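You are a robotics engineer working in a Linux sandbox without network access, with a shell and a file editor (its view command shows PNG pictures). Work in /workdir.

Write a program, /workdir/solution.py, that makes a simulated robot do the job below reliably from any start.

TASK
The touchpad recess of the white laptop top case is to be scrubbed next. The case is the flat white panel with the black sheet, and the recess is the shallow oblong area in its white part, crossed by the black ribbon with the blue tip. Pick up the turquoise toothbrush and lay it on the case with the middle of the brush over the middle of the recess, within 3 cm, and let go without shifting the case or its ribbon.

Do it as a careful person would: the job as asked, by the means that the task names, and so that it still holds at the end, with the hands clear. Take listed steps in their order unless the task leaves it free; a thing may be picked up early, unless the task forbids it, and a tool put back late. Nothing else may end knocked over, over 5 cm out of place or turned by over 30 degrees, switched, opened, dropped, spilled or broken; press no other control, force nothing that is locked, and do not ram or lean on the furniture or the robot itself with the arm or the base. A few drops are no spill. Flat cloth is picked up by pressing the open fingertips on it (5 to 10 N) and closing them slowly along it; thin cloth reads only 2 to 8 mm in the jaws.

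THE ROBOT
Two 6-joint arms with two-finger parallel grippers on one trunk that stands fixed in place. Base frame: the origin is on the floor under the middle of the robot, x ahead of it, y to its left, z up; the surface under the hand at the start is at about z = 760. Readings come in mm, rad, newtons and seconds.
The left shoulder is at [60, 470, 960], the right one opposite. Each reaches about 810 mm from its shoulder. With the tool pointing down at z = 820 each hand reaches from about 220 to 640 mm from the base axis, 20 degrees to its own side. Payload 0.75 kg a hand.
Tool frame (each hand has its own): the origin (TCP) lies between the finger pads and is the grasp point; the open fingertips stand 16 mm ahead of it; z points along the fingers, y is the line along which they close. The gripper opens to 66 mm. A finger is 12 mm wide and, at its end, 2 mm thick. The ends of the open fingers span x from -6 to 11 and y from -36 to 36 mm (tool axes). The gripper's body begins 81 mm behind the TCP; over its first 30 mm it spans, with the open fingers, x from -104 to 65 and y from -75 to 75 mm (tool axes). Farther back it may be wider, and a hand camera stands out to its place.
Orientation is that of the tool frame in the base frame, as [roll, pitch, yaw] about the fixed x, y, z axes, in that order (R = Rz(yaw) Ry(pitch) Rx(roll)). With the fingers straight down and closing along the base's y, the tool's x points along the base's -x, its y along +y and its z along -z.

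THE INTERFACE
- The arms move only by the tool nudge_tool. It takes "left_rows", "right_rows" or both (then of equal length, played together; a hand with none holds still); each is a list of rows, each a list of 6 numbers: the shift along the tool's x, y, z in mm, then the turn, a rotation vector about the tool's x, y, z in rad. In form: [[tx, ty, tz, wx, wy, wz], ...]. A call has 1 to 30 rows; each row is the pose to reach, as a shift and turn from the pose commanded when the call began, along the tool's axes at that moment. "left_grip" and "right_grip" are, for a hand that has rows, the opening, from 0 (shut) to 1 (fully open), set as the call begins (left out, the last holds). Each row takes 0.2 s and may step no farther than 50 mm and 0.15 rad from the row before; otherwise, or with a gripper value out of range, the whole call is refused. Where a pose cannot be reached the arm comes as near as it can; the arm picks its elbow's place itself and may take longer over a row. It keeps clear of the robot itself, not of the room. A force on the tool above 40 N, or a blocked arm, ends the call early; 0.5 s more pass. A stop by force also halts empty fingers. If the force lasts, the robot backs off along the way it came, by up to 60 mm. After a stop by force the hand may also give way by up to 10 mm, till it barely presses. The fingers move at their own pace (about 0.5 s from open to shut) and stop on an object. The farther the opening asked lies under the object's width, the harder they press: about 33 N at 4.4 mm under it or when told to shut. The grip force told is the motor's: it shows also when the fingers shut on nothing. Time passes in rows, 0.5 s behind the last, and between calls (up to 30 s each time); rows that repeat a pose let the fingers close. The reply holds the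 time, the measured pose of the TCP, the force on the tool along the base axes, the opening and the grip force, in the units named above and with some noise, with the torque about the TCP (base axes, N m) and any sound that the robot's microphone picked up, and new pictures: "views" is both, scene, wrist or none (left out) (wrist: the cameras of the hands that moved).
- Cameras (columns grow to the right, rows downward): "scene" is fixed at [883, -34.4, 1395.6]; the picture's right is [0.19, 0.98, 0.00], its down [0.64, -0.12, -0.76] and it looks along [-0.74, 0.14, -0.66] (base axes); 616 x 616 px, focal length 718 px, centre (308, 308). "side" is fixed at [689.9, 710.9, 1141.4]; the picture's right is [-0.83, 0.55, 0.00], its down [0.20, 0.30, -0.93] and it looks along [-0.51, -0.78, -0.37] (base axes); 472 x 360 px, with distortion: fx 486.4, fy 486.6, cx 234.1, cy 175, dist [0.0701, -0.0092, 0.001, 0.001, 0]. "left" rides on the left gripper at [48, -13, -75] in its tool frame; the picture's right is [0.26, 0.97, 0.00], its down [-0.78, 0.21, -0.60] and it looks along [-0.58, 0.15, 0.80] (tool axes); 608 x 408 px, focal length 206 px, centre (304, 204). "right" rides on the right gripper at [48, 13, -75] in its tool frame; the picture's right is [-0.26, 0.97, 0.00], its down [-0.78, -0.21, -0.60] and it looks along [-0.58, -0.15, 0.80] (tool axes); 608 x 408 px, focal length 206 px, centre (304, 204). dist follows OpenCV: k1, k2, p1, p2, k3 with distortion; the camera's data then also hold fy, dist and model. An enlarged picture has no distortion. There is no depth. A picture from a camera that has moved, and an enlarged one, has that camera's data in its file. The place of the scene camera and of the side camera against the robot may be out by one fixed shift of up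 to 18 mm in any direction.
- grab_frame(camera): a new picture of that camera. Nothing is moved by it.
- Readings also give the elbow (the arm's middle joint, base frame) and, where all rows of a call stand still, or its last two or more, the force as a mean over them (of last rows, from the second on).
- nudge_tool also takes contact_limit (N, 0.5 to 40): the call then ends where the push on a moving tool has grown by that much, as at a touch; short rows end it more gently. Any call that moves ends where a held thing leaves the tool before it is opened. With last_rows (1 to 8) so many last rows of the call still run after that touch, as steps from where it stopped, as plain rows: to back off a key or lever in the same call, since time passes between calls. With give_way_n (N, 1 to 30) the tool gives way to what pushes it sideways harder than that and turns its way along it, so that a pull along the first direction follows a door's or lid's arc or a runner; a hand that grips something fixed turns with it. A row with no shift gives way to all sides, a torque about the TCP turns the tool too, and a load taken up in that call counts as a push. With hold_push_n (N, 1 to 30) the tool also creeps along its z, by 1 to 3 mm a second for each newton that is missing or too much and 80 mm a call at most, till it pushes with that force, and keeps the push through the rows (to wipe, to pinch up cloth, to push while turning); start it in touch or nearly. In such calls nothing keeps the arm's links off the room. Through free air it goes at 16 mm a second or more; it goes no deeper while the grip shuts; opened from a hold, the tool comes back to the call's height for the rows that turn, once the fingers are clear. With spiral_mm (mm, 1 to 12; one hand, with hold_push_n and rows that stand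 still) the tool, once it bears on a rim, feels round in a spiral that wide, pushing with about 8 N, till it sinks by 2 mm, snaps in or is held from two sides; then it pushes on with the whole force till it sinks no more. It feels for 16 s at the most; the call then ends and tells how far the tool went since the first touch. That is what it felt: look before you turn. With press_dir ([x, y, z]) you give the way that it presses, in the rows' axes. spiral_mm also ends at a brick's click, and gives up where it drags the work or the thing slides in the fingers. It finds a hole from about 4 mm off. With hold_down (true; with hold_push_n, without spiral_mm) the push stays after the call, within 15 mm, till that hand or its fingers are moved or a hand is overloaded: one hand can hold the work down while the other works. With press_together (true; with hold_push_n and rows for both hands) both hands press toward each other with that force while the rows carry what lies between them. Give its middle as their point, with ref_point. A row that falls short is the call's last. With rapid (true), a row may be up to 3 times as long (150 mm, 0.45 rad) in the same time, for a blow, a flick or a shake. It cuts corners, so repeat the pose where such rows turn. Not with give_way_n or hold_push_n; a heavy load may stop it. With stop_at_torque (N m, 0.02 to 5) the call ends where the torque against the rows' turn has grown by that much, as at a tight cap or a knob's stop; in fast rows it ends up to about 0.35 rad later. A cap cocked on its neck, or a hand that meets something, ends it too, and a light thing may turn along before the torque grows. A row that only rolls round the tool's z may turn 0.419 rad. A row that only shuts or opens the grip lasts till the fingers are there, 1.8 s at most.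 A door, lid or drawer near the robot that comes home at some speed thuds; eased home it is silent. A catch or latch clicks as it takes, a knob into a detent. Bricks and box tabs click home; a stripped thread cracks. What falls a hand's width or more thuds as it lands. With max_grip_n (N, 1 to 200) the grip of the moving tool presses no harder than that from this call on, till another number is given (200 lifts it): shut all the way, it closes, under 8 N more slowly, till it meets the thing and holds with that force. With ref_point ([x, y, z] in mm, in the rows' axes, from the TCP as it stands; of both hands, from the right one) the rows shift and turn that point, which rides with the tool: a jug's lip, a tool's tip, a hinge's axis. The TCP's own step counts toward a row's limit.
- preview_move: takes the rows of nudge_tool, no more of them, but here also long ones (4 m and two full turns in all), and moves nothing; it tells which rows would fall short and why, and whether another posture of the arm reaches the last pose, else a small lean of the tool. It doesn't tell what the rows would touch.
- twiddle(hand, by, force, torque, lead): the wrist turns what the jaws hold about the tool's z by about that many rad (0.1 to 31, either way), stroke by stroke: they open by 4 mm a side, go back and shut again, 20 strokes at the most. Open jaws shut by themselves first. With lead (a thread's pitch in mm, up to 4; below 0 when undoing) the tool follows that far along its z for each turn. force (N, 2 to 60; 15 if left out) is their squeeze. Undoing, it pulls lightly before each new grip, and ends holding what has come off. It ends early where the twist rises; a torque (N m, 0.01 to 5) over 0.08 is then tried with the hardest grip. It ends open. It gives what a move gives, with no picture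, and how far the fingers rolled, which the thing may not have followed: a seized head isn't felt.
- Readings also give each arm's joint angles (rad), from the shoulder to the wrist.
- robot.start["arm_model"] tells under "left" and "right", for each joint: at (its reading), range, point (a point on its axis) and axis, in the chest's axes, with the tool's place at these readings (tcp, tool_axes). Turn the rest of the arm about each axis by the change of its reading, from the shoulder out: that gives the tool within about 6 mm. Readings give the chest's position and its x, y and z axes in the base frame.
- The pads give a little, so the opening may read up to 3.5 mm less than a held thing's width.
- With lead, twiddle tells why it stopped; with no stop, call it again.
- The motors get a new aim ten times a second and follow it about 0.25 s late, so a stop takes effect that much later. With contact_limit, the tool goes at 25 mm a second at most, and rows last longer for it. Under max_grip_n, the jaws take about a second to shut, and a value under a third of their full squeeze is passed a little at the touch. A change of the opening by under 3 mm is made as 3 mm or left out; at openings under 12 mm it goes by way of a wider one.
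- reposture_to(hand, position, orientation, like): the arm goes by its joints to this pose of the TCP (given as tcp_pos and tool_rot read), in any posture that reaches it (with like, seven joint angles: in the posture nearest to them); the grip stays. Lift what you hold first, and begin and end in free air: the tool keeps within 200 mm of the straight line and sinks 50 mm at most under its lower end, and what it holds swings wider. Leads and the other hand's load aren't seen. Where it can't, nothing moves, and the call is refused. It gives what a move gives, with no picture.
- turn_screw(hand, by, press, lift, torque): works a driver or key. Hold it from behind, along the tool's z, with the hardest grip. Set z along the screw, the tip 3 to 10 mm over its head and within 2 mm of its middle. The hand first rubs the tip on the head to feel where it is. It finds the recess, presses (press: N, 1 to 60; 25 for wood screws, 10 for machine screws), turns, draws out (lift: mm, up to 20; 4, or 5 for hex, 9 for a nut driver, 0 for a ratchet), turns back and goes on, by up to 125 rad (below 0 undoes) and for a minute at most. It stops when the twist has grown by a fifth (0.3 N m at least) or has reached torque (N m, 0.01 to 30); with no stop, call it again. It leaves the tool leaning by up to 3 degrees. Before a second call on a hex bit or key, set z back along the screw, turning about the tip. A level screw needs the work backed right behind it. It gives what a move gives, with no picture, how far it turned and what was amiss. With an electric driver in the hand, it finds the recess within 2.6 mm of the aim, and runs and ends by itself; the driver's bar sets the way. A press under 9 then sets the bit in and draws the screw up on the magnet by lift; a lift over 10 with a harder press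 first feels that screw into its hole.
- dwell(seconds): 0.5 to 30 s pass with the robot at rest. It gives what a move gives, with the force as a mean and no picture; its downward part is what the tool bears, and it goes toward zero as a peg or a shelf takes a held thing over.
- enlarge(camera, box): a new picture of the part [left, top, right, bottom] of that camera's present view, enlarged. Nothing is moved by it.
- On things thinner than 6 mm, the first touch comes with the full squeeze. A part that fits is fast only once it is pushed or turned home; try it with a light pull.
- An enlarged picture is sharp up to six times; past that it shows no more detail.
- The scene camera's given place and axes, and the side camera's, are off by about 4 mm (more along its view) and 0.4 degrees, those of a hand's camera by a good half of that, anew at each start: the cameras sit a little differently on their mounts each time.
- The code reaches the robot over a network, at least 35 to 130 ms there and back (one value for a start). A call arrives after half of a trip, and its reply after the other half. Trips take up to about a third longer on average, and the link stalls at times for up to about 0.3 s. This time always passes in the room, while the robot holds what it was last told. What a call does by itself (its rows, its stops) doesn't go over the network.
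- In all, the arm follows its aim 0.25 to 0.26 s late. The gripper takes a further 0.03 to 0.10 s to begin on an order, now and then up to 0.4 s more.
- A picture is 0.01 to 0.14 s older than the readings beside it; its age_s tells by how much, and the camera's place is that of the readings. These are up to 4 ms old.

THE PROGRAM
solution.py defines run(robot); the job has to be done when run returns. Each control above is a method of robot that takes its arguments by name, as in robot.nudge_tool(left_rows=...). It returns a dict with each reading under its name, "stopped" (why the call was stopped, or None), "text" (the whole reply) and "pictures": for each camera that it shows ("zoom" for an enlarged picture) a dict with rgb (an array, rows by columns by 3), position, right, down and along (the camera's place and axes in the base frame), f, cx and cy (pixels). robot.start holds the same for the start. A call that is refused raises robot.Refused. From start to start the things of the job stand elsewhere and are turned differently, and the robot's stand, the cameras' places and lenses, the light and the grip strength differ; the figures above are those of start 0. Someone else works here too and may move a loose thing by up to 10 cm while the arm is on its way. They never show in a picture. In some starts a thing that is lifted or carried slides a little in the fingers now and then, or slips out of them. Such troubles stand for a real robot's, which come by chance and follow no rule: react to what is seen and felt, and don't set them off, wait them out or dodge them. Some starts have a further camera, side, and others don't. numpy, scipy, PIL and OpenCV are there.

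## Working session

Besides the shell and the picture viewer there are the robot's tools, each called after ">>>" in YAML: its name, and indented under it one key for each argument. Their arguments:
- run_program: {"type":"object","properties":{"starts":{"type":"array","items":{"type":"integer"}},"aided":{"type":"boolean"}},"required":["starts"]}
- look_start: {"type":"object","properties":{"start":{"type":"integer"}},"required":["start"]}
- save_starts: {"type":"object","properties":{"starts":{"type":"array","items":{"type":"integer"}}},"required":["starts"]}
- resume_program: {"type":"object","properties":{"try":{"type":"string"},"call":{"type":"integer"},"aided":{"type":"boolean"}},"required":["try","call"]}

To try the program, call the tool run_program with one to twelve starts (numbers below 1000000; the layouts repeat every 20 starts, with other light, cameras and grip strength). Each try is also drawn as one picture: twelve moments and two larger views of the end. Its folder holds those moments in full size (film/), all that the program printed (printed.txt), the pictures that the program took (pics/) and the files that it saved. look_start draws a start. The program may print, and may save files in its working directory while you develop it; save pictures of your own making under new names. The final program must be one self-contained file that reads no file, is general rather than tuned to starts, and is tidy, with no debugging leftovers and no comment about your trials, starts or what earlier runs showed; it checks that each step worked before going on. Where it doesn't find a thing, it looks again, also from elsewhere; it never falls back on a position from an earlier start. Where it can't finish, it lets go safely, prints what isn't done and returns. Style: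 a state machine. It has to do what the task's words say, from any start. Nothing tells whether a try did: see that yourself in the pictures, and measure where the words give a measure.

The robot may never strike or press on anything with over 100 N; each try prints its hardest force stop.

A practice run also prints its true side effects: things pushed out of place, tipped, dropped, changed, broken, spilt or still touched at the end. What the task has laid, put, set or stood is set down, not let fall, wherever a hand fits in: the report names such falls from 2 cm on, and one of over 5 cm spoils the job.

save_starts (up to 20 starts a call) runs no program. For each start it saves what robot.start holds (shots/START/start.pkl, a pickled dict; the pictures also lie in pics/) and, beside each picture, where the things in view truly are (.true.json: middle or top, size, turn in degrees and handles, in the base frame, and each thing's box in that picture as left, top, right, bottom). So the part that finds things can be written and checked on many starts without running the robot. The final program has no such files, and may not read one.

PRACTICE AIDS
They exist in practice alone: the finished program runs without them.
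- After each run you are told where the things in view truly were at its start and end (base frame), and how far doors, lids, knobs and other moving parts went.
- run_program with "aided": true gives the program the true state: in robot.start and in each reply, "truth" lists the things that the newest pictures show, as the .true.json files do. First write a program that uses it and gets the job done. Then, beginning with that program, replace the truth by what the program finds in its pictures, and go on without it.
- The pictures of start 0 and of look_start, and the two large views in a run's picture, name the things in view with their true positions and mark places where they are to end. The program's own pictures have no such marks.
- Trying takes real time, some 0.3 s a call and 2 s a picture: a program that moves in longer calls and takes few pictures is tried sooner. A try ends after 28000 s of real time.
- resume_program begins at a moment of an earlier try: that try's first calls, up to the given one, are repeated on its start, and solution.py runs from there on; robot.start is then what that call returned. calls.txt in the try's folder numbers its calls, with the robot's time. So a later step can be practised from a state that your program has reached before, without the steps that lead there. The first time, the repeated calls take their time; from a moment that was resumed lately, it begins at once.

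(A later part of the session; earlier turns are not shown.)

```bash
cd /workdir && cat src/motion.py
```

```text
class Hand:
    """One arm. It is steered by its pinch point, between the fingers just behind their ends."""

    PINCH = 11.0
    WRIST = 211.0  # from the pinch point back to the wrist's pitch joint
    LINK = 303.0  # length of the upper arm, and of the forearm
    STRETCH = 572.0  # the tool leans outward so that the wrist stays this near the shoulder
    MAX_LEAN = 0.45
    MAX_TWIST = 2.98
    MAX_TILT = 0.2
    FULL_OPENING = 66.0

    def __init__(self, robot, side, readings):
        self.robot, self.side, self.readings = robot, side, readings
        joint = robot.start["arm_model"][side]["point"][1]
        self.shoulder = np.add(readings["chest position"], np.dot(joint, readings["chest axes"]))
        self.arm_tilt = np.eye(3)  # what the read orientation has over the true one, in the arm's axes
        self.aim_tcp, self.aim_axes = self.tcp, self.read_axes
        self.rising = None  # the way the shoulder last moved
        self.picture = None

    def reading(self, name):
        return self.readings[f"{self.side}_{name}"]

    @property
    def tcp(self):
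        return np.array(self.reading("tcp_pos"), float)

    @property
    def read_axes(self):
        return Rotation.from_euler("xyz", self.reading("tool_rot")).as_matrix()

    @property
    def axes(self):
        return self.tilt(self.tcp).T @ self.read_axes

    @property
    def point(self):
        return self.tcp + self.PINCH * self.axes[:, 2]

    @property
    def yaw(self):
        return np.arctan2(self.axes[1, 0], self.axes[0, 0])

    def tilt(self, point):
        """The error of the read orientation at a point; it swings round with the arm."""
        swing = rotation(0, 0, self.azimuth(point))
        return swing @ self.arm_tilt @ swing.T

    def add_tilt(self, tilt):
        swing = rotation(0, 0, self.azimuth(self.tcp))
        arm_tilt = self.arm_tilt @ swing.T @ tilt @ swing
        if Rotation.from_matrix(arm_tilt).magnitude() < self.MAX_TILT:
            self.arm_tilt = arm_tilt

    def view(self):
        if self.picture is None:
            self.take(self.robot.grab_frame(camera=self.side))
        view = View(self.picture, self.tcp, self.read_axes, self.reading("opening"))
        view.level(self.tilt(self.tcp))
        return view

    def take(self, reply):
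        self.readings.update({name: reply[name] for name in self.readings if name in reply})
        self.picture = reply.get("pictures", {}).get(self.side)

    def reach(self, point):
        return level_distance(point, self.shoulder)

    def azimuth(self, point):
        return np.arctan2(point[..., 1] - self.shoulder[1], point[..., 0] - self.shoulder[0])

    def twist(self, point, yaw):
        """The wrist's roll that a yaw needs at a point, counted from the middle of its range."""
        return wrap(yaw - self.azimuth(point) - np.pi)

    def elevation(self, point):
        """The upper arm's angle over the horizon."""
        out, up = self.reach(point), point[2] + self.WRIST - self.shoulder[2]
        stretch = min(np.hypot(out, up), self.STRETCH)
        return np.arctan2(up, out) + np.arccos(stretch / (2 * self.LINK))

    def posture(self, point, yaw):
        """Tool axes with x along the yaw and the fingers as nearly straight down as reach allows."""
        outward = heading(self.azimuth(point))
        for lean in np.arange(0.0, self.MAX_LEAN, 0.01):
            wrist = point + self.WRIST * (np.cos(lean) * UP - np.sin(lean) * outward)
            if np.linalg.norm(wrist - self.shoulder) <= self.STRETCH:
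                break
        upright = np.column_stack([heading(yaw), heading(yaw - np.pi / 2), -UP])
        return rotation(*lean * np.cross(outward, UP)) @ upright

    def lag(self, point):
        """How far from its aim the soft arm will come to rest on going to a point."""
        lag = self.tcp - self.aim_tcp
        climb = self.elevation(point) - self.elevation(self.point)
        if abs(climb) > 0.015 and (climb > 0) != self.rising:
            self.rising = bool(climb > 0)
            outward = heading(self.azimuth(point))
            sideways = np.cross(UP, outward)
            out, up = (-6.0, 11 - 0.055 * self.reach(point)) if self.rising else (4.0, 7.0)
            return out * outward + up * UP + (lag @ sideways) * sideways
        return lag

    def move(self, point, yaw=None, pace=16.0, opening=None):
        """Bring the pinch point to a place, by `pace` mm a row; False if it was stopped."""
        yaw = self.yaw if yaw is None else yaw
        twist_now = self.twist(self.point, self.yaw)
        twist = twist_now + wrap(self.twist(point, yaw) - twist_now)
        if abs(twist) > self.MAX_TWIST + 0.25:
            twist = wrap(twist)
        twist = np.clip(twist, -self.MAX_TWIST, self.MAX_TWIST)
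        turn = twist - twist_now + wrap(self.azimuth(point) - self.azimuth(self.point))
        axes = self.posture(point, self.yaw + turn)
        lag = self.lag(point)
        start, end = self.tcp - lag, point - self.PINCH * axes[:, 2] - lag
        rest = Rotation.from_matrix(self.aim_axes.T @ self.tilt(point) @ axes @ rotation(0, 0, turn))
        count = int(np.ceil(max(np.linalg.norm(end - start) / pace,
                                (abs(turn) + rest.magnitude()) / 0.14, 1)))
        shares = np.linspace(0, 1, count + 1)
        path = [(start + share * (end - start), self.aim_axes @ rotation(*share * rest.as_rotvec())
                 @ rotation(0, 0, -share * turn)) for share in shares]
        slack = np.linspace(self.aim_tcp, start, int(np.linalg.norm(start - self.aim_tcp) / 40) + 2)
        return self.follow([(tcp, self.aim_axes) for tcp in slack[1:]] + path[1:] + path[-1:], opening)

    def shift(self, rise=0.0, rows=3, opening=None):
        """Raise or lower the aim and stay there."""
        return self.follow([(self.aim_tcp + rise * UP, self.aim_axes)] * rows, opening)

    def follow(self, path, opening=None):
        grip = {} if opening is None else {f"{self.side}_grip": opening / self.FULL_OPENING}
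        for first in range(0, len(path), 20):
            part = path[first:first + 20]
            rows = [np.r_[(tcp - self.aim_tcp) @ self.aim_axes,
                          Rotation.from_matrix(self.aim_axes.T @ axes).as_rotvec()].tolist()
                    for tcp, axes in part]
            reply = self.robot.nudge_tool(**{f"{self.side}_rows": rows}, **grip)
            self.take(reply)
            self.aim_tcp, self.aim_axes = part[-1]
            if reply["stopped"]:
                print(f"The {self.side} hand was stopped: {reply['stopped']}")
                self.aim_tcp, self.aim_axes, self.rising = self.tcp, self.read_axes, None
                return False
        return True

    def touch_down(self, lowest, step):
        """Sink in small steps till something bears the tool, then take the push off it again."""
        free_force, overdrive = self.reading("wrist_force")[2], 0.0
        while self.point[2] > lowest:
            height = self.point[2]
            if not self.shift(-step):
                return False
            sunk, force = height - self.point[2], self.reading("wrist_force")[2]
            overdrive = max(overdrive + step - sunk, 0.0)
            if sunk > 0.7 * step:
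                free_force, overdrive = max(min(force, free_force + 1.0), 4.0), 0.0
            elif (force > max(free_force, 4.0) + 2.5 and overdrive > 1.2) or overdrive > 12:
                return self.shift(overdrive + 3.0, rows=1)
        return False

    def unload(self, rise):
        """Raise the aim by the shoulder alone, so that the fingertips drag on nothing."""
        axis = np.cross(heading(self.azimuth(self.point)), UP)
        swing = rotation(*axis * rise / self.reach(self.point))
        self.follow([(self.shoulder + swing @ (self.aim_tcp - self.shoulder), swing @ self.aim_axes)])

    def ease_up(self, rise):
        """Lift the fingertips a hair, feeling through the joints' friction."""
        goal = self.point[2] + rise
        for step in [5.0] + [2.0] * 18:
            if self.point[2] >= goal:
                return True
            self.unload(step)
        return False


class State(Enum):
    SURVEY = auto()
    SEARCH = auto()
    APPROACH = auto()
    ALIGN = auto()
    GRIP = auto()
    CARRY = auto()
    AIM = auto()
    LOWER = auto()
    RELEASE = auto()
    WITHDRAW = auto()
    CLEAR = auto()
    FINISH = auto()
    GIVE_UP = auto()
    END = auto()


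class Job:
    """Moves the brush in legs: to the recess, or first to a spot that both hands reach."""

    HOVER = 90.0  # over the brush, to look
    CARRY_HEIGHT = 45.0
    CLEAR_Z = 920.0
    NARROW = 32.0  # opening round the brush
    EASY_REACH = 570.0  # with the fingers straight down
    FULL_REACH = 645.0  # with the fingers leaning
    MAX_DROOP = 0.28
    SLANT = 1.3  # of the brush to the case's rim while it is carried over it
    GRIP_STATIONS = (36.0, 48.0, 26.0, 58.0, 16.0, 66.0, 4.0)  # from the middle to the tail, best first
    TOLERANCE = 22.0
    MAX_TRIES = 16
    LOOKOUTS = ((280, 300, 980), (270, 90, 1000), (420, 110, 1000), (380, 400, 1000), (480, 280, 980))

    def __init__(self, robot):
        self.robot = robot
        readings = {name: value for name, value in robot.start.items() if name != "pictures"}
        self.hands = [Hand(robot, side, readings) for side in ("left", "right")]
        self.fixed_cameras = [name for name in ("scene", "side") if name in robot.start["pictures"]]
        self.hand = self.hands[0]
        self.case = self.brush = self.place = self.origin = None
        self.final_leg = self.laid = False
        self.station = self.GRIP_STATIONS[0]
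        self.sidestep = self.skew = self.grip_height = 0.0
        self.droop = 0.0  # counted from how the gripped brush looked before it was lifted
        self.resting_droop = 0.0
        self.failed_grips = []
        self.tries = self.legs = self.searches = 0
        self.trouble = ""

    def run(self):
        state = State.SURVEY
        while state is not State.END:
            try:
                state = getattr(self, state.name.lower())()
            except self.robot.Refused as refusal:
                self.trouble = f"a call was refused ({refusal})"
                if state is State.GIVE_UP:
                    print(f"The hands could not be cleared: {self.trouble}.")
                state = State.END if state is State.GIVE_UP else State.GIVE_UP

    # Seeing

    def fixed_views(self):
        return [View(self.robot.grab_frame(camera=name)["pictures"][name])
                for name in self.fixed_cameras]

    def case_in(self, view):
        """The case in a view, which is levelled by it; None if it doesn't show."""
        case = (self.case and find_case(view, self.case)) or find_case(view)
        if case:
            view.level(case.tilt)
        return case

    def sight_all(self):
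        """Each camera's view with its case, the surest of which is kept; None if none shows it."""
        sightings = [(view, self.case_in(view)) for view in self.fixed_views()]
        for hand in self.hands:
            hand.picture = None
            view = hand.view()
            case = self.case_in(view)
            if case and case.match > 0.75:
                hand.add_tilt(case.tilt)
            sightings.append((view, case))
        cases = [(view.doubt(case.middle) / case.match, case) for view, case in sightings if case]
        if not cases:
            return None
        self.case = min(cases, key=lambda entry: entry[0])[1]
        return sightings

    def sight_case(self):
        """Measure the case from the working hand, and with it that hand's tilt."""
        view = self.hand.view()
        case = find_case(view, self.case)
        if not case or (case.match < 0.75 and level_distance(case.middle, self.case.middle) > 30):
            return False
        self.hand.add_tilt(case.tilt)
        self.case = case
        return True

    def lying_brush(self, view, case):
        """The brush at rest in a view, be it on the bench or on the case."""
        brush = find_brush(view, (BENCH_Z + BRUSH_AXIS) * UP)
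        if brush and case and gap_to_box(case_coordinates(case, brush.middle), CASE_OUTLINE) == 0:
            brush = find_brush(view, case.middle + BRUSH_AXIS * UP)
        return brush

    def sight_brush(self, least_seen=0.65):
        brush = self.lying_brush(self.hand.view(), self.case)
        if brush and brush.seen > least_seen:
            self.brush = brush
            return True
        return False

    def holding(self):
        return 4.0 < self.hand.reading("opening") < BRUSH_WIDTH + 4

    def sight_held_brush(self):
        """Measure how the brush sits in the jaws; False if it doesn't show there."""
        hand, view = self.hand, self.hand.view()
        fits = []
        for droop in np.arange(-0.2, 0.8, 0.05):
            brush = find_brush(view, hand.point, np.cos(droop) * UP - np.sin(droop) * heading(hand.yaw))
            if brush and abs(wrap(brush.yaw - hand.yaw)) < 0.5:
                fits.append((brush.match, droop, brush))
        if not fits:
            return False
        _, droop, brush = max(fits, key=lambda fit: fit[0])
        self.droop = droop - self.resting_droop
        self.station = (hand.point - brush.middle) @ heading(brush.yaw) / np.cos(droop)
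        self.skew = wrap(brush.yaw - hand.yaw)
        return True

    # Planning

    def surface_under(self, point):
        over_case = gap_to_box(case_coordinates(self.case, point), CASE_OUTLINE) == 0
        return BENCH_Z + CASE_FLOOR * over_case

    def pinch_at(self, place):
        """Where the pinch point is when it holds the brush lying at a place."""
        point = place.middle + self.station * heading(place.yaw)
        return np.r_[point[:2], self.surface_under(point) + BRUSH_AXIS]

    def grip_point(self):
        return self.pinch_at(self.brush) + self.sidestep * heading(self.brush.yaw + np.pi / 2)

    def choose_grip(self):
        """Where to take the brush, so that the fingers keep off the ribbon and the case's rim."""
        def merit(grip):
            station, sidestep = grip
            sweep = sidestep + np.linspace(-self.NARROW / 2, self.NARROW / 2, 17)[:, None]
            tips = case_coordinates(self.case, self.brush.middle + station * heading(self.brush.yaw)
                                    + sweep * heading(self.brush.yaw + np.pi / 2))
            rim = np.abs((np.abs(tips) - CASE_OUTLINE.max(0)).max(1))
            room = min(gap_to_box(tips, CASE_RIBBON).min(), rim.min(), 14.0)
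            return (2 * np.sqrt(14 * room) - 0.15 * abs(station - self.GRIP_STATIONS[0])
                    - 1.5 * abs(sidestep) - 10 * self.failed_grips.count(grip))
        self.station, self.sidestep = max(product(self.GRIP_STATIONS, (0.0, -3.0, 3.0)), key=merit)

    def goal(self, hand, yaw):
        """The brush along the recess, turned little from a yaw, with the fingers beside the ribbon."""
        places = []
< truncated lines 341-368 >
...grid, np.zeros(3)) > 270)
        best, best_score = None, -np.inf
        for turn in np.arange(-np.pi, np.pi, np.pi / 12):
            clearance = room
            for back in np.linspace(self.station - BRUSH_HALF, self.station + BRUSH_HALF, 9):
                across, down = -back * heading(yaw + turn)[1::-1] / step
                moved = cv2.warpAffine(room, np.array([[1, 0, -across], [0, 1, -down]]), room.shape[::-1])
                clearance = np.minimum(clearance, moved + 10 * (abs(back) > 30))
            twist = np.maximum(*(np.abs(hand.twist(grid, yaw + turn)) for hand in self.hands))
            score = np.minimum(clearance, 70) - 0.5 * np.maximum(reach - 520, 0) - 25 * abs(turn)
            score[~usable | (clearance < 28) | (twist > Hand.MAX_TWIST - 0.15)] = -np.inf
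            if score.max() > best_score:
                point = grid[np.unravel_index(np.argmax(score), score.shape)]
                best = Place(point - self.station * heading(yaw + turn), wrap(yaw + turn))
                best_score = score.max()
        return best

    def plan_leg(self, sightings):
        """Choose the hand and where it takes the brush; False if there is no way."""
        self.choose_grip()
        goals = {hand: self.goal(hand, self.brush.yaw) for hand in self.hands}
        to_brush = {hand: hand.reach(self.pinch_at(self.brush)) for hand in self.hands}
        to_goal = {hand: hand.reach(self.pinch_at(goals[hand])) for hand in self.hands}
        picker, layer = min(to_brush, key=to_brush.get), min(to_goal, key=to_goal.get)
        if to_goal[picker] < self.EASY_REACH:
            layer = picker
        spot = None
        if layer is not picker and to_brush[layer] > self.EASY_REACH:
            spot = self.relay_spot(sightings, goals[layer].yaw)
        self.final_leg = not spot or layer.reach(self.pinch_at(spot)) > to_brush[layer] - 25
        self.hand, self.place = (layer, goals[layer]) if self.final_leg else (picker, spot)
        return max(to_brush[self.hand], to_goal[layer]) < self.FULL_REACH

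    def send(self, hand, lookout):
        """Take an empty hand to a high place on its own side; False if it doesn't get there."""
        point = np.multiply(lookout, (1.0, np.sign(hand.shoulder[1]), 1.0))
        if np.linalg.norm(hand.point - point) > 40:
            hand.move(point, hand.azimuth(point) + np.pi - 0.8 * np.sign(hand.shoulder[1]),
                      pace=40.0, opening=Hand.FULL_OPENING)
        return np.linalg.norm(hand.point - point) < 55

    def other_hand(self):
        return self.hands[self.hand is self.hands[0]]

    def retry(self, trouble, state=State.WITHDRAW):
        self.trouble = trouble
        self.tries += 1
        if self.tries > self.MAX_TRIES:
            return State.GIVE_UP
        print(f"Trying again: {trouble}.")
        return state

    def take_back(self, trouble):
        """Return the held brush to where it was picked up."""
        self.place, self.final_leg = self.origin, False
        return self.retry(trouble, State.CARRY)

    def shorten_leg(self):
        """Make for the nearer end of the leg, as both are known to be fit to lay the brush on."""
        if (level_distance(self.pinch_at(self.origin), self.hand.point)
                < level_distance(self.pinch_at(self.place), self.hand.point)):
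            self.place, self.final_leg = self.origin, False

    # States

    def survey(self):
        """Find the case and the brush; see whether the job is done, else plan the next leg."""
        sightings = self.sight_all()
        found = [(view, case, self.lying_brush(view, case or self.case)) for view, case in sightings or ()]
        found = sorted((entry for entry in found if entry[2] and entry[2].seen > 0.65),
                       key=lambda entry: entry[0].doubt(entry[2].middle) / entry[2].seen)
        if not found:
            self.trouble = f"the {'toothbrush' if sightings else 'case'} was not found"
            return State.SEARCH
        self.brush = found[0][2]
        if self.laid:
            offsets = [level_distance(brush.middle, on_case(case, CASE_RECESS))
                       for _, case, brush in found if case]
            if not offsets:
                self.trouble = "no view shows the toothbrush together with the case"
                return State.SEARCH
            print(f"The brush's middle lies {offsets[0]:.0f} mm from the middle of the recess.")
            if offsets[0] < self.TOLERANCE:
                clear = all(hand.point[2] > self.CLEAR_Z for hand in self.hands)
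                return State.FINISH if clear else State.CLEAR
            self.laid = False
        if not self.plan_leg(sightings):
            self.trouble = "no way was found to bring it there within the arms' reach"
            return State.SEARCH
        self.legs += 1
        if self.legs > self.MAX_TRIES:
            self.trouble = "it did not come to lie there in many tries"
            return State.GIVE_UP
        return State.APPROACH

    def search(self):
        """Look from elsewhere: one hand goes to its next lookout while the other stands aside."""
        if self.searches >= 2 * len(self.LOOKOUTS):
            return State.GIVE_UP
        self.hand = self.hands[self.searches % 2]
        self.send(self.other_hand(), self.LOOKOUTS[0])
        self.send(self.hand, self.LOOKOUTS[(self.searches // 2 + (self.searches > 0)) % len(self.LOOKOUTS)])
        self.searches += 1
        return State.SURVEY

    def approach(self):
        """Clear the other hand away and hover over the brush with the jaws along it."""
        hand = self.hand
        self.send(self.other_hand(), self.LOOKOUTS[0])
        for _ in range(2):
            if not hand.move(self.grip_point() + self.HOVER * UP, self.brush.yaw, pace=35.0,
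                             opening=Hand.FULL_OPENING):
                return self.retry("the hand was stopped on its way to the toothbrush")
            self.sight_case()
            if not self.sight_brush(least_seen=0.45):
                return self.retry("the toothbrush does not show under the hand")
            self.choose_grip()
            distance = level_distance(self.grip_point(), hand.point)
            if distance < 25 and abs(wrap(self.brush.yaw - hand.yaw)) < 0.25:
                return State.ALIGN
            if distance > 70:
                break
        return self.retry("the toothbrush is not where it was")

    def align(self):
        """Come down in stages, each on a new picture; round the handle only once centred on it."""
        hand = self.hand
        for stage in range(8):
            if not self.sight_brush(least_seen=0.55):
                return self.retry("the toothbrush is no longer under the hand")
            point = self.grip_point()
            leeway = 8 + 0.4 * (hand.point[2] - point[2])
            if level_distance(point, hand.point) > leeway or abs(wrap(self.brush.yaw - hand.yaw)) > 0.3:
                return self.retry("the toothbrush is not where it was")
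            centred = stage > 1 and abs((point - hand.point) @ heading(hand.yaw + np.pi / 2)) < 3.5
            height = 8.0 if centred else 25.0 if stage else 45.0
            if not hand.move(point + height * UP, self.brush.yaw, opening=self.NARROW if stage else None):
                return self.retry("the hand met something on its way down")
            if centred:
                return State.GRIP
        return self.retry("the fingers could not be centred over the toothbrush")

    def brush_between_fingers(self):
        if not self.sight_brush():
            return False
        along, aside, _ = (self.pinch_at(self.brush) - self.hand.point) @ self.hand.axes
        return abs(along) < 12 and abs(aside) < 11 and abs(wrap(self.brush.yaw - self.hand.yaw)) < 0.3

    def grip(self):
        """Feel for the surface, lift the fingertips just clear of it, shut them and lift."""
        hand = self.hand
        self.failed_grips.append((self.station, self.sidestep))
        if not self.brush_between_fingers():
            return self.retry("the toothbrush is not between the fingers")
        point = self.pinch_at(self.brush)
        if not hand.touch_down(point[2] - 15, step=2.0) or not hand.ease_up(1.0):
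            return self.retry("the fingers did not find the surface")
        if not self.brush_between_fingers():
            return self.retry("the toothbrush is not between the fingers")
        self.laid = False
        hand.shift(rows=5, opening=0.0)
        self.resting_droop = 0.0
        if not self.holding() or not self.sight_held_brush():
            return self.retry("the fingers shut without the toothbrush", State.RELEASE)
        self.resting_droop, self.droop = self.droop, 0.0
        self.failed_grips.clear()
        self.origin = Place(self.brush.middle, self.brush.yaw)
        self.grip_height = hand.point[2] - point[2]
        hand.move(np.r_[hand.point[:2], self.carry_level()], pace=10.0)
        return State.CARRY

    def carry_level(self):
        """Low, but with the lower end of the brush well clear of the case and its ribbon."""
        dip = abs(np.sin(self.droop)) * (BRUSH_HALF + self.station * np.sign(self.droop))
        return BENCH_Z + BRUSH_AXIS + self.grip_height + max(self.CARRY_HEIGHT, 36 + dip)

    def next_stop(self):
        """The end of the next stretch, and the hand's yaw there.

        The brush goes over the rim crosswise: lying along the rim, it would leave no room for a finger.
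        """
        hand = self.hand
        end, yaw = self.pinch_at(self.place), self.place.yaw - self.skew
        way = np.linspace(hand.point, end, 80)
        gaps = gap_to_box(case_coordinates(self.case, way), CASE_OUTLINE)
        if gaps[0] > 20 and gaps[-1] == 0:
            end = way[np.argmin(gaps)]
            yaw -= np.sign(hand.twist(end, yaw)) * self.SLANT
        share = 1 / (1 + level_distance(end, hand.point) // 200)
        return hand.point + share * (end - hand.point), hand.yaw + share * wrap(yaw - hand.yaw)

    def carry(self):
        """Go to the place in stretches, checking the hold and the height after each."""
        hand = self.hand
        for _ in range(12):
            if not self.holding():
                return self.retry("the toothbrush slipped out of the fingers")
            if not self.sight_held_brush() or abs(self.droop) > self.MAX_DROOP:
                self.shorten_leg()
                return self.retry("the toothbrush has sagged in the fingers", State.LOWER)
            if (level_distance(self.pinch_at(self.place), hand.point) < 15
                    and abs(wrap(self.place.yaw - self.skew - hand.yaw)) < 0.3):
                return State.AIM
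            level = self.carry_level()
            if hand.point[2] < level - 6:
                moved = hand.move(np.r_[hand.point[:2], level], pace=10.0)
            else:
                point, yaw = self.next_stop()
                moved = hand.move(np.r_[point[:2], np.clip(hand.point[2], level, level + 5)], yaw)
            if not moved and self.holding():
                return self.retry("the hand was stopped while carrying", State.CARRY)
        self.trouble = "the hand cannot get to the place"
        return State.GIVE_UP

    def aim(self):
        """Measure the case from over the place, and put the place right by it."""
        if self.place is self.origin:
            return State.LOWER
        if not self.sight_case() and not self.sight_all():
            return self.take_back("the case was not found")
        if self.final_leg:
            self.place = self.goal(self.hand, self.hand.yaw)
        elif self.case_gap(self.place) < 20:
            self.place = self.relay_spot(self.sight_all() or (), self.place.yaw)
            if not self.place:
                return self.take_back("no bare spot was found that both hands reach")
        if level_distance(self.pinch_at(self.place), self.hand.point) > 30:
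            return self.retry("the place is not where it was", State.CARRY)
        return State.LOWER

    def case_gap(self, place):
        stations = np.linspace(-BRUSH_HALF, BRUSH_HALF, 9)[:, None]
        local = case_coordinates(self.case, place.middle + stations * heading(place.yaw))
        return min(gap_to_box(local, CASE_OUTLINE).min(), gap_to_box(local, CASE_RIBBON).min())

    def lower(self):
        """Come down over the place, then sink till the brush rests."""
        hand = self.hand
        for height in (20.0, 7.0):
            self.sight_held_brush()
            if self.final_leg and self.sight_case():
                self.place = self.goal(hand, hand.yaw)
            point = self.pinch_at(self.place) + self.grip_height * UP
            stops = [point + height * UP]
            if level_distance(point, hand.point) > 10 + height:
                stops.insert(0, np.r_[point[:2], self.carry_level()])
            for stop in stops:
                hand.move(stop, self.place.yaw - self.skew, pace=8.0)
                if not self.holding():
                    return self.retry("the toothbrush slipped out of the fingers")
        rests = hand.touch_down(point[2] - 12, step=1.5)
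        if not self.holding():
            return self.retry("the toothbrush slipped out of the fingers")
        if not rests and self.place is not self.origin:
            return self.take_back("nothing bore the toothbrush at the place")
        self.laid = self.final_leg
        return State.RELEASE

    def release(self):
        """Take the push off, and open the fingers just a little, so that they touch nothing."""
        self.hand.unload(9.0)
        self.hand.shift(rows=4, opening=self.hand.reading("opening") + 13)
        return State.WITHDRAW

    def withdraw(self):
        """Rise straight up, and open fully once the fingers are clear."""
        hand = self.hand
        top = np.r_[hand.point[:2], BENCH_Z + BRUSH_AXIS + self.HOVER]
        if hand.point[2] < top[2] - 60:
            hand.move(top - 55 * UP, pace=10.0)
        hand.move(top, pace=25.0, opening=Hand.FULL_OPENING)
        self.droop = 0.0
        return State.SURVEY

    def clear(self):
        """Take both hands well away, then check the brush once more."""
        if not all([self.send(hand, self.LOOKOUTS[0]) for hand in (self.other_hand(), self.hand)]):
            return self.retry("a hand was stopped on its way out", State.SURVEY)
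        return State.SURVEY

    def finish(self):
        print("Done: the toothbrush lies over the touchpad recess, and the hands are clear.")
        return State.END

    def give_up(self):
        """Set down what is held, let go and clear the hands."""
        print(f"Not done: the toothbrush is not known to lie over the recess; {self.trouble}.")
        if self.holding():
            self.shorten_leg()
            self.lower()
            self.release()
        if self.hand.point[2] < BENCH_Z + self.HOVER:
            self.withdraw()
        self.clear()
        return State.END


def run(robot):
    Job(robot).run()
```

```bash
cd /workdir && sed -n 335,372p src/motion.py; cat src/vision.py
```

```text
                    - 1.5 * abs(sidestep) - 10 * self.failed_grips.count(grip))
        self.station, self.sidestep = max(product(self.GRIP_STATIONS, (0.0, -3.0, 3.0)), key=merit)

    def goal(self, hand, yaw):
        """The brush along the recess, turned little from a yaw, with the fingers beside the ribbon."""
        places = []
        for side in (1, -1):
            shifts = [shift for shift in range(9) if gap_to_box(
                CASE_RECESS + (0, side * (self.station + shift)), CASE_RIBBON) >= 16]
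            middle = on_case(self.case, CASE_RECESS + (0, side * min(shifts, default=8)))
            places.append(Place(middle, wrap(self.case.yaw + side * np.pi / 2)))

        def effort(place):
            point = self.pinch_at(place)
            return abs(wrap(place.yaw - yaw)) + max(hand.reach(point) - self.EASY_REACH - 35, 0) / 5
        return min(places, key=effort)

    def relay_spot(self, sightings, yaw):
        """A place on bare bench that both hands reach; None if no view shows one."""
        step = 4.0
        grid = bench_grid(BENCH_AREA, step, self.case.middle[2])
        local = case_coordinates(self.case, grid)
        bare = np.zeros(grid.shape[:2], bool)
        for view, case in sightings:
            if case:
                wood = view.sample(view.surfaces(), on_case(case, local) - CASE_FLOOR * UP)[..., 2]
                bare |= cv2.blur(wood, (3, 3)) > 0.5
        for station in np.linspace(-BRUSH_HALF, BRUSH_HALF, 17):
            bare |= level_distance(grid, self.brush.middle + station * heading(self.brush.yaw)) < 22
        bare &= (gap_to_box(local, CASE_OUTLINE) > 0) & (gap_to_box(local, CASE_RIBBON) > 0)
        bare = cv2.medianBlur(bare.astype(np.uint8), 3)
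        room = step * cv2.distanceTransform(np.pad(bare, 1), cv2.DIST_L2, 5)[1:-1, 1:-1]
        reach = np.maximum(*(hand.reach(grid) for hand in self.hands))
        usable = (reach < self.FULL_REACH - 20) & (level_distance(grid, np.zeros(3)) > 270)
        best, best_score = None, -np.inf
        for turn in np.arange(-np.pi, np.pi, np.pi / 12):
            clearance = room
            for back in np.linspace(self.station - BRUSH_HALF, self.station + BRUSH_HALF, 9):
"""Lay the turquoise toothbrush over the touchpad recess of the laptop top case.

Lengths are in mm, angles in rad, forces in N, and places in the base frame.
"""
from collections import namedtuple
from enum import Enum, auto
from itertools import product

import cv2
import numpy as np
from scipy.ndimage import gaussian_filter1d
from scipy.optimize import least_squares
from scipy.spatial.transform import Rotation

UP = np.array([0.0, 0.0, 1.0])
BENCH_Z = 760.0
BENCH_AREA = (150.0, 850.0, -600.0, 600.0)

# The brush: its width along its length, from the head (-) to the tail (+).
BRUSH_HALF = 82.0
BRUSH_WIDTH = 16.0
BRUSH_AXIS = 5.0  # height of the handle's axis over what it lies on
BRUSH_ROUNDNESS = 0.65  # the handle's height over its width
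BRUSH_WIDTHS = np.array([(-82, 0), (-79, 3), (-55, 6), (-47, 5.5), (-27, 6.5), (-12, 10),
                         (1, 12), (13, 10.5), (31, 14.5), (48, 16), (65, 14), (77, 10.5),
                         (84, 5), (85, 0)])

# The case in its own axes: x from the recess toward the black sheet, y along its length.
CASE_FLOOR = 7.0
CASE_RIM = 5.0  # over the floor
CASE_OUTLINE = np.array([(-94, -144), (94, -144), (94, 144), (-94, 144.0)])
CASE_SHEET = np.array([(-19, -125), (68, -125), (68, 124.5), (-19, 124.5), (-19, 30), (-8, 30),
                       (-8, 74.5), (22, 74.5), (22, 21), (27.5, 21), (27.5, -65), (15.5, -65),
                       (15.5, -59), (-8, -59), (-8, -15.5), (-19, -15.5)])
CASE_LABEL = np.array([(40, 45.5), (54, 45.5), (54, 65), (40, 65)])
CASE_RIBBON = np.array([(-116, -29), (-13, -29), (-13, -5), (-116, -5.0)])
CASE_RECESS = np.array([-48.0, -22.0])

# A finger's hull in the tool frame, with y counted outward from its pad.
FINGER_HULL = np.array([(x, y, z) for z, half, inner, outer in
                        ((17, 7.5, -0.5, 3), (-40, 13, 3, 46), (-81, 18, 7, 46))
                        for x in (-half, half) for y in (inner, outer)])

Brush = namedtuple("Brush", "middle yaw match seen")  # yaw points to the tail
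Case = namedtuple("Case", "middle yaw match tilt", defaults=(0.0, np.eye(3)))
Place = namedtuple("Place", "middle yaw")


def wrap(angle):
    return (angle + np.pi) % (2 * np.pi) - np.pi


def heading(yaw):
    return np.array([np.cos(yaw), np.sin(yaw), 0.0])


def rotation(*vector):
    return Rotation.from_rotvec(vector).as_matrix()


def level_distance(first, second):
    return np.linalg.norm((first - second)[..., :2], axis=-1)


def on_case(case, points):
    """Base-frame places, on the case's floor, of points given in the case's axes."""
    axes = np.array([heading(case.yaw), heading(case.yaw + np.pi / 2)])
    return case.middle + np.asarray(points, float) @ axes


def case_coordinates(case, points):
    axes = np.array([heading(case.yaw), heading(case.yaw + np.pi / 2)])
    return (np.asarray(points, float) - case.middle) @ axes.T


def bench_grid(area, step, z):
    """Points of a level grid; rows run along x and columns along y."""
    x, y = np.meshgrid(np.arange(area[0], area[1], step), np.arange(area[2], area[3], step),
                       indexing="ij")
    return np.dstack([x, y, np.full_like(x, z)])


class View:
    """One picture with its camera; a hand's picture also knows where its fingers are."""

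    def __init__(self, picture, tcp=None, axes=None, opening=None):
        self.rgb = np.asarray(picture["rgb"], np.float32)
        self.position = np.asarray(picture["position"], float)
        self.axes = np.array([picture["right"], picture["down"], picture["along"]], float)
        self.focal = np.array([picture["f"], picture.get("fy", picture["f"])])
        self.centre = np.array([picture["cx"], picture["cy"]]) - 0.5
        self.dist = np.asarray(picture.get("dist", np.zeros(5)), float)
        self.tcp = tcp
        self.clear = np.ones(self.rgb.shape[:2], np.float32)
        if tcp is not None:
            for side in (-1, 1):
                hull = (FINGER_HULL + (0, max(opening, BRUSH_WIDTH) / 2, 0)) * (1, side, 1)
                outline = self.project(tcp + hull @ axes.T).round().astype(np.int32)
                cv2.fillConvexPoly(self.clear, cv2.convexHull(outline), 0)

    def level(self, tilt):
        """Take a known tilt of the hand out of the camera's place."""
        if self.tcp is not None:
            self.position = self.tcp + (self.position - self.tcp) @ tilt
            self.axes = self.axes @ tilt

    def doubt(self, point):
        """About how far off this view may put a point."""
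        return 15.0 if self.tcp is None else 0.08 * np.linalg.norm(point - self.position)

    def project(self, points):
        local = (points - self.position) @ self.axes.T
        flat = local[..., :2] / np.maximum(local[..., 2:], 1.0)
        r2 = np.minimum((flat ** 2).sum(-1, keepdims=True), 2.0)
        return flat * (1 + self.dist[0] * r2 + self.dist[1] * r2 ** 2) * self.focal + self.centre

    def rays(self, pixels):
        flat = (pixels - self.centre) / self.focal
        r2 = (flat ** 2).sum(-1, keepdims=True)
        flat = flat / (1 + self.dist[0] * r2 + self.dist[1] * r2 ** 2)
        return np.column_stack([flat, np.ones(len(flat))]) @ self.axes

    def sample(self, image, points):
        """What an image of this view holds at a 2-D array of places; 0 outside it."""
        pixels = np.clip(self.project(points), -9, 9999).astype(np.float32)
        return cv2.remap(image, pixels, None, cv2.INTER_LINEAR)

    def turquoise(self):
        red, green, blue = cv2.split(cv2.GaussianBlur(self.rgb, (0, 0), 0.7))
        return ((green - red > 0.13 * (green + red) + 5) & (blue > 0.75 * green)
                & (blue < 1.15 * green)).astype(np.uint8)

    def surfaces(self):
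        """How white, how dark and how much like the wooden bench each pixel is, 0 to 1."""
        rgb = cv2.GaussianBlur(self.rgb, (0, 0), 0.8)
        light = rgb.min(2)
        level = max(np.percentile(light, 97), 120.0)
        paper = np.median(rgb[light >= np.percentile(light, 97)], axis=0)
        red, _, blue = cv2.split(rgb * np.clip(paper.mean() / paper, 0.85, 1.15).astype(np.float32))
        wood = np.clip(((red - blue) / (red + blue + 30) - 0.07) / 0.08, 0, 1)
        pale = np.clip((light / level - 0.35) / 0.25, 0, 1)
        keep = self.clear * (1 - self.turquoise())
        return cv2.merge([(keep * layer).astype(np.float32)
                          for layer in (pale * (1 - wood), (1 - pale) * (1 - wood), wood)])


def find_brush(view, origin, normal=UP):
    """The brush, taken to have its axis in the plane through origin; None if it isn't seen."""
    mask = view.turquoise()
    _, labels, stats, _ = cv2.connectedComponentsWithStats(mask)
    rays = view.rays(np.column_stack([columns, rows]))
    slope = np.maximum(-rays @ normal, 1e-3)
    depth = (view.position - origin) @ normal / slope
    points = view.position + depth[:, None] * rays
    areas = depth ** 2 / view.focal.prod() / slope
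    inside = np.all((points[:, :2] > BENCH_AREA[::2]) & (points[:, :2] < BENCH_AREA[1::2]), axis=1)
    found = []
    for label in 1 + np.argsort(-stats[1:, cv2.CC_STAT_AREA])[:4]:
        blob = inside & (labels[rows, columns] == label)
        if blob.sum() >= 30 and 250 < areas[blob].sum() < 6000:
            found.append(fit_brush(view, normal, points[inside], areas[inside], blob[inside]))
    found = [brush for brush in found if brush.match > 0.88 and brush.seen > 0.45]
    return max(found, key=lambda brush: brush.match * brush.seen, default=None)


def fit_brush(view, normal, points, areas, member):
    """Match the brush's widths to those of the turquoise points that lie in line with a blob."""
    for _ in range(2):
        centre = np.average(points[member], axis=0, weights=areas[member])
        axis = np.linalg.eigh(np.cov(points[member].T, aweights=areas[member]))[1][:, -1]
        along = (points - centre) @ axis
        aside = (points - centre) @ np.cross(normal, axis)
        member = member | ((np.abs(aside) < 9) & (np.abs(along) < 130))
    sight = view.position - centre
    widening = np.hypot(1, BRUSH_ROUNDNESS * (sight @ np.cross(normal, axis)) / (sight @ normal))
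    stations = np.arange(-200.0, 201.0)
    widths = np.histogram(along[member], len(stations), (-200.5, 200.5), weights=areas[member])[0]
    hidden = view.sample(view.clear, (centre + stations[:, None] * axis)[None])[0] < 0.9
    clear = np.convolve(hidden, np.ones(9), "same") == 0
    widths = clear * gaussian_filter1d(widths, 2.0) / widening
    shifts = np.arange(-100.0, 101.0)
    fits = []
    for sign in (1, -1):
        models = np.interp(sign * (stations - shifts[:, None]), *BRUSH_WIDTHS.T)
        shown = models * clear
        scale = np.clip(shown @ widths / ((shown ** 2).sum(1) + 1e-6), 0.45, 1.3)
        match = 1 - ((widths - scale[:, None] * shown) ** 2).sum(1) / (widths @ widths + 1e-6)
        best = np.argmax(match)
        fits.append(Brush(centre + shifts[best] * axis, np.arctan2(sign * axis[1], sign * axis[0]),
                          match[best], shown[best].sum() / models[best].sum()))
    return max(fits, key=lambda brush: brush.match)


def case_template(yaw, step):
    """Evidence that white, dark and wood give for the case, on a grid about its middle."""
    half = int(np.ceil(200 / step))
    template = np.zeros((2 * half + 1, 2 * half + 1, 3), np.float32)
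    turned = Case(np.zeros(3), yaw)
    for outline, evidence in ((CASE_OUTLINE + 14 * np.sign(CASE_OUTLINE), (-1, -0.3, 0.6)),
                              (CASE_OUTLINE, (1, -1, -1)), (CASE_SHEET, (-0.7, 1, -1)),
                              (CASE_LABEL, (1, -1, -1)), (CASE_RIBBON, (-0.5, 1, -0.5))):
        corners = (on_case(turned, outline)[:, 1::-1] / step + half) * 16
        cv2.fillPoly(template, [corners.round().astype(np.int32)], evidence, shift=4)
    return template


def find_case(view, near=None):
    """The case, sought all over the bench or within 13 cm of a former sighting; or None."""
    step = 4.0
    if near is None:
        area, yaws = BENCH_AREA, np.arange(-np.pi, np.pi, np.pi / 36)
    else:
        area = np.repeat(near.middle[:2], 2) + (-132, 133, -132, 133)
        yaws = near.yaw + np.arange(-0.6, 0.61, 0.06)
    grid = bench_grid(np.add(area, (-200, 200, -200, 200)), step, BENCH_Z + CASE_FLOOR)
    surfaces = view.surfaces()
    plan = view.sample(surfaces, grid)
    best = (-np.inf,)
    for yaw in yaws:
        scores = cv2.matchTemplate(plan, case_template(yaw, step), cv2.TM_CCORR)
        _, score, _, (column, row) = cv2.minMaxLoc(scores)
        best = max(best, (score, row, column, yaw))
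    _, row, column, yaw = best
    margin = int(np.ceil(200 / step))
    case = refine_case(view, surfaces, Case(grid[row + margin, column + margin], yaw))
    return case if case is not None and case.match > 0.6 else None


def case_edges(viewpoint):
    """Points on the white edges seen from a viewpoint, with normals to the white and heights."""
    edges = []
    for outline, inward, height in ((CASE_OUTLINE, 1, CASE_RIM), (CASE_SHEET, -1, 0),
                                    (CASE_LABEL, 1, 0)):
        for start, end in zip(outline, np.roll(outline, -1, axis=0)):
            length = np.linalg.norm(end - start)
            along = (end - start) / length
            normal = inward * np.array([-along[1], along[0]])
            outer_wall_shows = height > 0 and (viewpoint - start) @ normal < 0
            for distance in np.arange(3.0, length - 2, 4.0):
                point = start + distance * along
                if not outer_wall_shows and gap_to_box(point, CASE_RIBBON) > 6:
                    edges.append((point, normal, height))
    return (np.array(column) for column in zip(*edges))


def gap_to_box(points, corners):
    beyond = np.maximum(corners.min(0) - points, points - corners.max(0))
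    return np.linalg.norm(np.maximum(beyond, 0), axis=-1)


def refine_case(view, surfaces, case):
    """Fit the case's edges, and with them a hand's tilt, which is read a few degrees off."""
    points, normals, heights = case_edges(case_coordinates(case, view.position))
    on_hand = view.tcp is not None
    pivot = view.tcp if on_hand else view.position
    doubt = np.array([1e3, 1e3, 4.0, 1e3, 0.06, 0.06] if on_hand else [1e3, 1e3, 1, 1e3, 1e-4, 1e-4])
    first = np.r_[case.middle, case.yaw, 0.0, 0.0]

    def frame(pose):
        tilt = rotation(pose[4], pose[5], 0)
        axes = np.array([heading(pose[3]), heading(pose[3] + np.pi / 2), UP]) @ tilt.T
        return pivot + tilt @ (pose[:3] - pivot), axes

    def gaps(pose, rays, used):
        origin, axes = frame(pose)
        eye, rays = axes @ (view.position - origin), rays @ axes.T
        hits = eye + rays * ((heights[used] - eye[2]) / rays[:, 2])[:, None]
        return ((hits[:, :2] - points[used]) * normals[used]).sum(1)

    def misfit(pose, rays, used):
        return np.r_[0.5 * np.arcsinh(gaps(pose, rays, used)), (pose - first) / doubt]

    pose = first
    for span in (14, 9, 5, 4):
        offsets = np.arange(-span - 4, span + 4.1, 0.5)
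        across = points[:, None] + offsets[:, None] * normals[:, None]
        origin, axes = frame(pose)
        probes = origin + across @ axes[:2] + heights[:, None, None] * axes[2]
        samples = view.sample(surfaces, probes)
        steps = 7.5 * gaussian_filter1d(samples[..., 0], 3.0, axis=1, order=1)[:, 8:-8]
        shown = samples.sum(2)[:, np.abs(offsets) <= 4].min(1) > 0.9
        used = shown & (steps.max(1) > 0.4)
        if used.sum() < 25:
            return None
        peaks = 8 + np.argmax(steps * (1 - 0.4 * (offsets[8:-8] / span) ** 2), axis=1)
        rays = probes[used, peaks[used]] - view.position
        pose = least_squares(misfit, pose, args=(rays, used), x_scale="jac").x
    agreed = np.abs(gaps(pose, rays, used)) < 2.0
    view.debug = (pose, probes[used, len(offsets) // 2], agreed, np.abs(normals[used][agreed]).sum(0))
    if np.abs(normals[used][agreed]).sum(0).min() < 6:
        return None
    return Case(pose[:3], wrap(pose[3]), agreed.sum() / shown.sum(), rotation(pose[4], pose[5], 0))
```

```bash
cd /workdir && cat src/dev.py src/inject.py; grep -v '^  ' runs/014_start53/trace.txt; cat runs/014_start53/calls.txt | tail -30
```

```text
# ---- development harness ----
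import pickle
np.set_printoptions(suppress=True)
_Job = Job
class Spy:
    def __init__(s, robot):
        s.r = robot; s.start = robot.start; s.Refused = robot.Refused; s.T = {}; s.log = []; s.state = ''; s.last = dict(robot.start); s.job=None; s.lines=[]
        s.note(robot.start)
    def note(s, r):
        for t in r.get('truth') or []: s.T[t['name']] = t
        s.last.update(r)
    def nudge_tool(s, **kw):
        r = s.r.nudge_tool(**kw); s.note(r)
        side = 'left' if 'left_rows' in kw else 'right'
        h = [h for h in s.job.hands if h.side == side][0]
        row = np.array(kw[side + '_rows'][-1]); aim = h.aim_tcp + h.aim_axes @ row[:3]
        p = np.array(r[side + '_tcp_pos']); o = heading(h.azimuth(p))
        s.lines.append(f"  {s.state:8s} {side[0]} t{r['time_s']:.1f} at {np.round(p,1)} r{h.reach(p):.0f} lag {(p-aim)@o:.1f} {(p-aim)[2]:.1f} F {r[side+'_wrist_force']} o {r[side+'_opening']} {r['stopped'] or ''}")
        return r
    def grab_frame(s, **kw):
        r = s.r.grab_frame(**kw); s.note(r)
        c = kw['camera']; p = dict(r['pictures'][c]); p['rgb'] = cv2.imencode('.png', p['rgb'])[1]
        s.log.append((s.state, {**{k: v for k, v in s.last.items() if k not in ('truth', 'text', 'arm_model')}, 'pictures': {c: p}, 'T': dict(s.T)}))
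        return r
def run(robot):
    spy = Spy(robot); job = _Job(spy); spy.job = job
    for st in State:
        if st is State.END: continue
        def wrapf(f, name):
            def g():
                spy.state = name
                nxt = f()
                b = spy.T.get('old toothbrush'); rb = spy.T.get('keyboard ribbon')
                h = job.hand
                line = f"{name}>{nxt.name} {h.side[0]} t{spy.last['time_s']:.0f} pt{np.round(h.point).astype(int)} tilt{np.round(np.degrees(Rotation.from_matrix(h.arm_tilt).as_rotvec()[:2])).astype(int)}"
                if name in ('SURVEY', 'ALIGN') and job.brush: line += f" B{np.round(job.brush.middle[:2]).astype(int)}{np.degrees(job.brush.yaw):.0f} m{job.brush.match:.2f}"
                if name in ('SURVEY', 'AIM', 'APPROACH') and job.case: line += f" C{np.round(on_case(job.case, CASE_RECESS)).astype(int)}{np.degrees(job.case.yaw):.0f} m{job.case.match:.2f}"
                if name in ('SURVEY', 'AIM') and job.place: line += f" P{np.round(job.place.middle[:2]).astype(int)}{np.degrees(job.place.yaw):.0f}"
                if name in ('GRIP', 'CARRY', 'LOWER'): line += f" s{job.station:.0f} dr{np.degrees(job.droop):.0f}/{np.degrees(job.resting_droop):.0f} sk{np.degrees(job.skew):.0f} gh{job.grip_height:.1f} o{h.reading('opening')}"
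                if b: line += f" |true {[int(v) for v in b['centre']]} {b['yaw']:.0f} {b['tilt']}"
                cs = spy.T.get('laptop top case')
                if name in ('SURVEY','GRIP','AIM','LOWER','RELEASE') and rb and cs: line += f" K{[int(v) for v in cs['centre'][:2]]} R{[int(v) for v in rb['own_corners'][0]]}"
                spy.lines.append(line)
                return nxt
            return g
        setattr(job, st.name.lower(), wrapf(getattr(job, st.name.lower()), st.name))
    try:
        job.run()
    finally:
        pickle.dump(spy.log, open('log.pkl', 'wb')); open('trace.txt', 'w').write('\n'.join(spy.lines) + '\n')

class _Job(Job):
    """drops the brush once on the final leg"""
    dropped = False
    def carry(self):
        if self.final_leg and not self.dropped and self.sight_held_brush() and abs(self.droop) < 0.2:
            self.dropped = True
            hand = self.hand
            rng = np.random.default_rng(int(abs(self.robot.start['left_tcp_pos'][0]) * 10))
            share = rng.uniform(0.45, 1.55)
            for part in (min(share, 1), share - 1):
                if part > 0:
                    point, yaw = self.next_stop()
                    point = hand.point + part * (point - hand.point); point[2] = self.carry_level()
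                    hand.move(point, hand.yaw + part * wrap(yaw - hand.yaw))
            if self.holding():
                hand.shift(opening=22.0); hand.shift(opening=0.0)
                print('INJECT', round(share, 2))
        return super().carry()
SURVEY>APPROACH l t0 pt[399 125 958] tilt[0 3] B[303 104]90 m0.99 C[ 414 -113  768]0 m0.92 P[286 -36]90 |true [288, 94, 768] -90 0 K[446, -99] R[330, -104, 766]
APPROACH>ALIGN l t10 pt[308 137 859] tilt[-2  2] C[ 398 -119  766]-2 m0.66 |true [288, 94, 768] -90 0
ALIGN>WITHDRAW l t12 pt[295 133 811] tilt[-2  2] B[255  43]87 m0.97 |true [236, 9, 768] -92 0
WITHDRAW>SURVEY l t14 pt[294 132 854] tilt[-2  2] |true [236, 9, 768] -92 0
SURVEY>APPROACH r t14 pt[ 286 -296  981] tilt[ 3 -1] B[250  19]88 m0.98 C[ 414 -112  768]0 m0.89 P[ 414 -112]90 |true [236, 9, 768] -92 0 K[446, -99] R[330, -104, 766]
APPROACH>ALIGN r t24 pt[251  51 851] tilt[ 2 -2] C[ 404 -113  767]3 m0.94 |true [236, 9, 768] -92 0
ALIGN>GRIP r t29 pt[236  48 775] tilt[ 2 -2] B[236  11]91 m0.99 |true [236, 9, 768] -92 0
GRIP>CARRY r t50 pt[233  46 809] tilt[ 2 -2] s38 dr0/3 sk0 gh2.0 o14.7 |true [235, 9, 811] -91 2 K[446, -99] R[330, -104, 766]
CARRY>AIM r t57 pt[413 -82 818] tilt[ 2 -2] s34 dr0/3 sk-0 gh2.0 o14.4 |true [413, -116, 819] -92 1
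AIM>LOWER r t57 pt[413 -82 818] tilt[2 0] C[ 401 -121  766]3 m0.95 P[ 401 -121]93 |true [413, -116, 819] -92 1 K[446, -99] R[330, -104, 766]
LOWER>RELEASE r t70 pt[398 -87 774] tilt[2 0] s33 dr0/3 sk-0 gh2.0 o14.4 |true [399, -121, 774] -89 1 K[446, -99] R[330, -104, 766]
RELEASE>WITHDRAW r t73 pt[397 -88 774] tilt[2 0] |true [399, -122, 774] -89 6 K[443, -99] R[328, -104, 768]
WITHDRAW>SURVEY r t76 pt[398 -87 857] tilt[2 0] |true [399, -122, 774] -89 6
SURVEY>CLEAR r t76 pt[398 -87 857] tilt[2 0] B[ 414 -115]90 m0.98 C[ 398 -118  767]2 m0.91 P[ 400 -121]93 |true [399, -122, 774] -89 6 K[443, -99] R[328, -104, 768]
CLEAR>SURVEY r t84 pt[ 283 -293  994] tilt[2 0] |true [399, -122, 774] -89 6
SURVEY>FINISH r t84 pt[ 283 -293  994] tilt[2 0] B[ 414 -114]90 m0.98 C[ 412 -112  768]-0 m0.87 P[ 400 -121]93 |true [399, -122, 774] -89 6 K[443, -99] R[328, -104, 768]
FINISH>END r t84 pt[ 283 -293  994] tilt[2 0] |true [399, -122, 774] -89 6
47 50.4 s grab_frame
48 53.5 s nudge_tool
49 53.6 s grab_frame
50 56.8 s nudge_tool
51 56.8 s grab_frame
52 59.2 s nudge_tool
53 59.3 s grab_frame
54 61.2 s nudge_tool
55 62.4 s nudge_tool
56 63.6 s nudge_tool
57 64.8 s nudge_tool
58 66.0 s nudge_tool
59 67.1 s nudge_tool
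60 68.3 s nudge_tool
61 69.5 s nudge_tool
62 70.3 s nudge_tool
63 71.1 s nudge_tool
64 72.9 s nudge_tool
65 74.4 s nudge_tool
66 76.2 s nudge_tool
67 76.3 s grab_frame
68 76.4 s grab_frame
69 77.4 s grab_frame
70 77.7 s grab_frame
71 82.5 s nudge_tool
72 83.9 s nudge_tool
73 84.0 s grab_frame
74 84.1 s grab_frame
75 84.4 s grab_frame
76 84.6 s grab_frame
```

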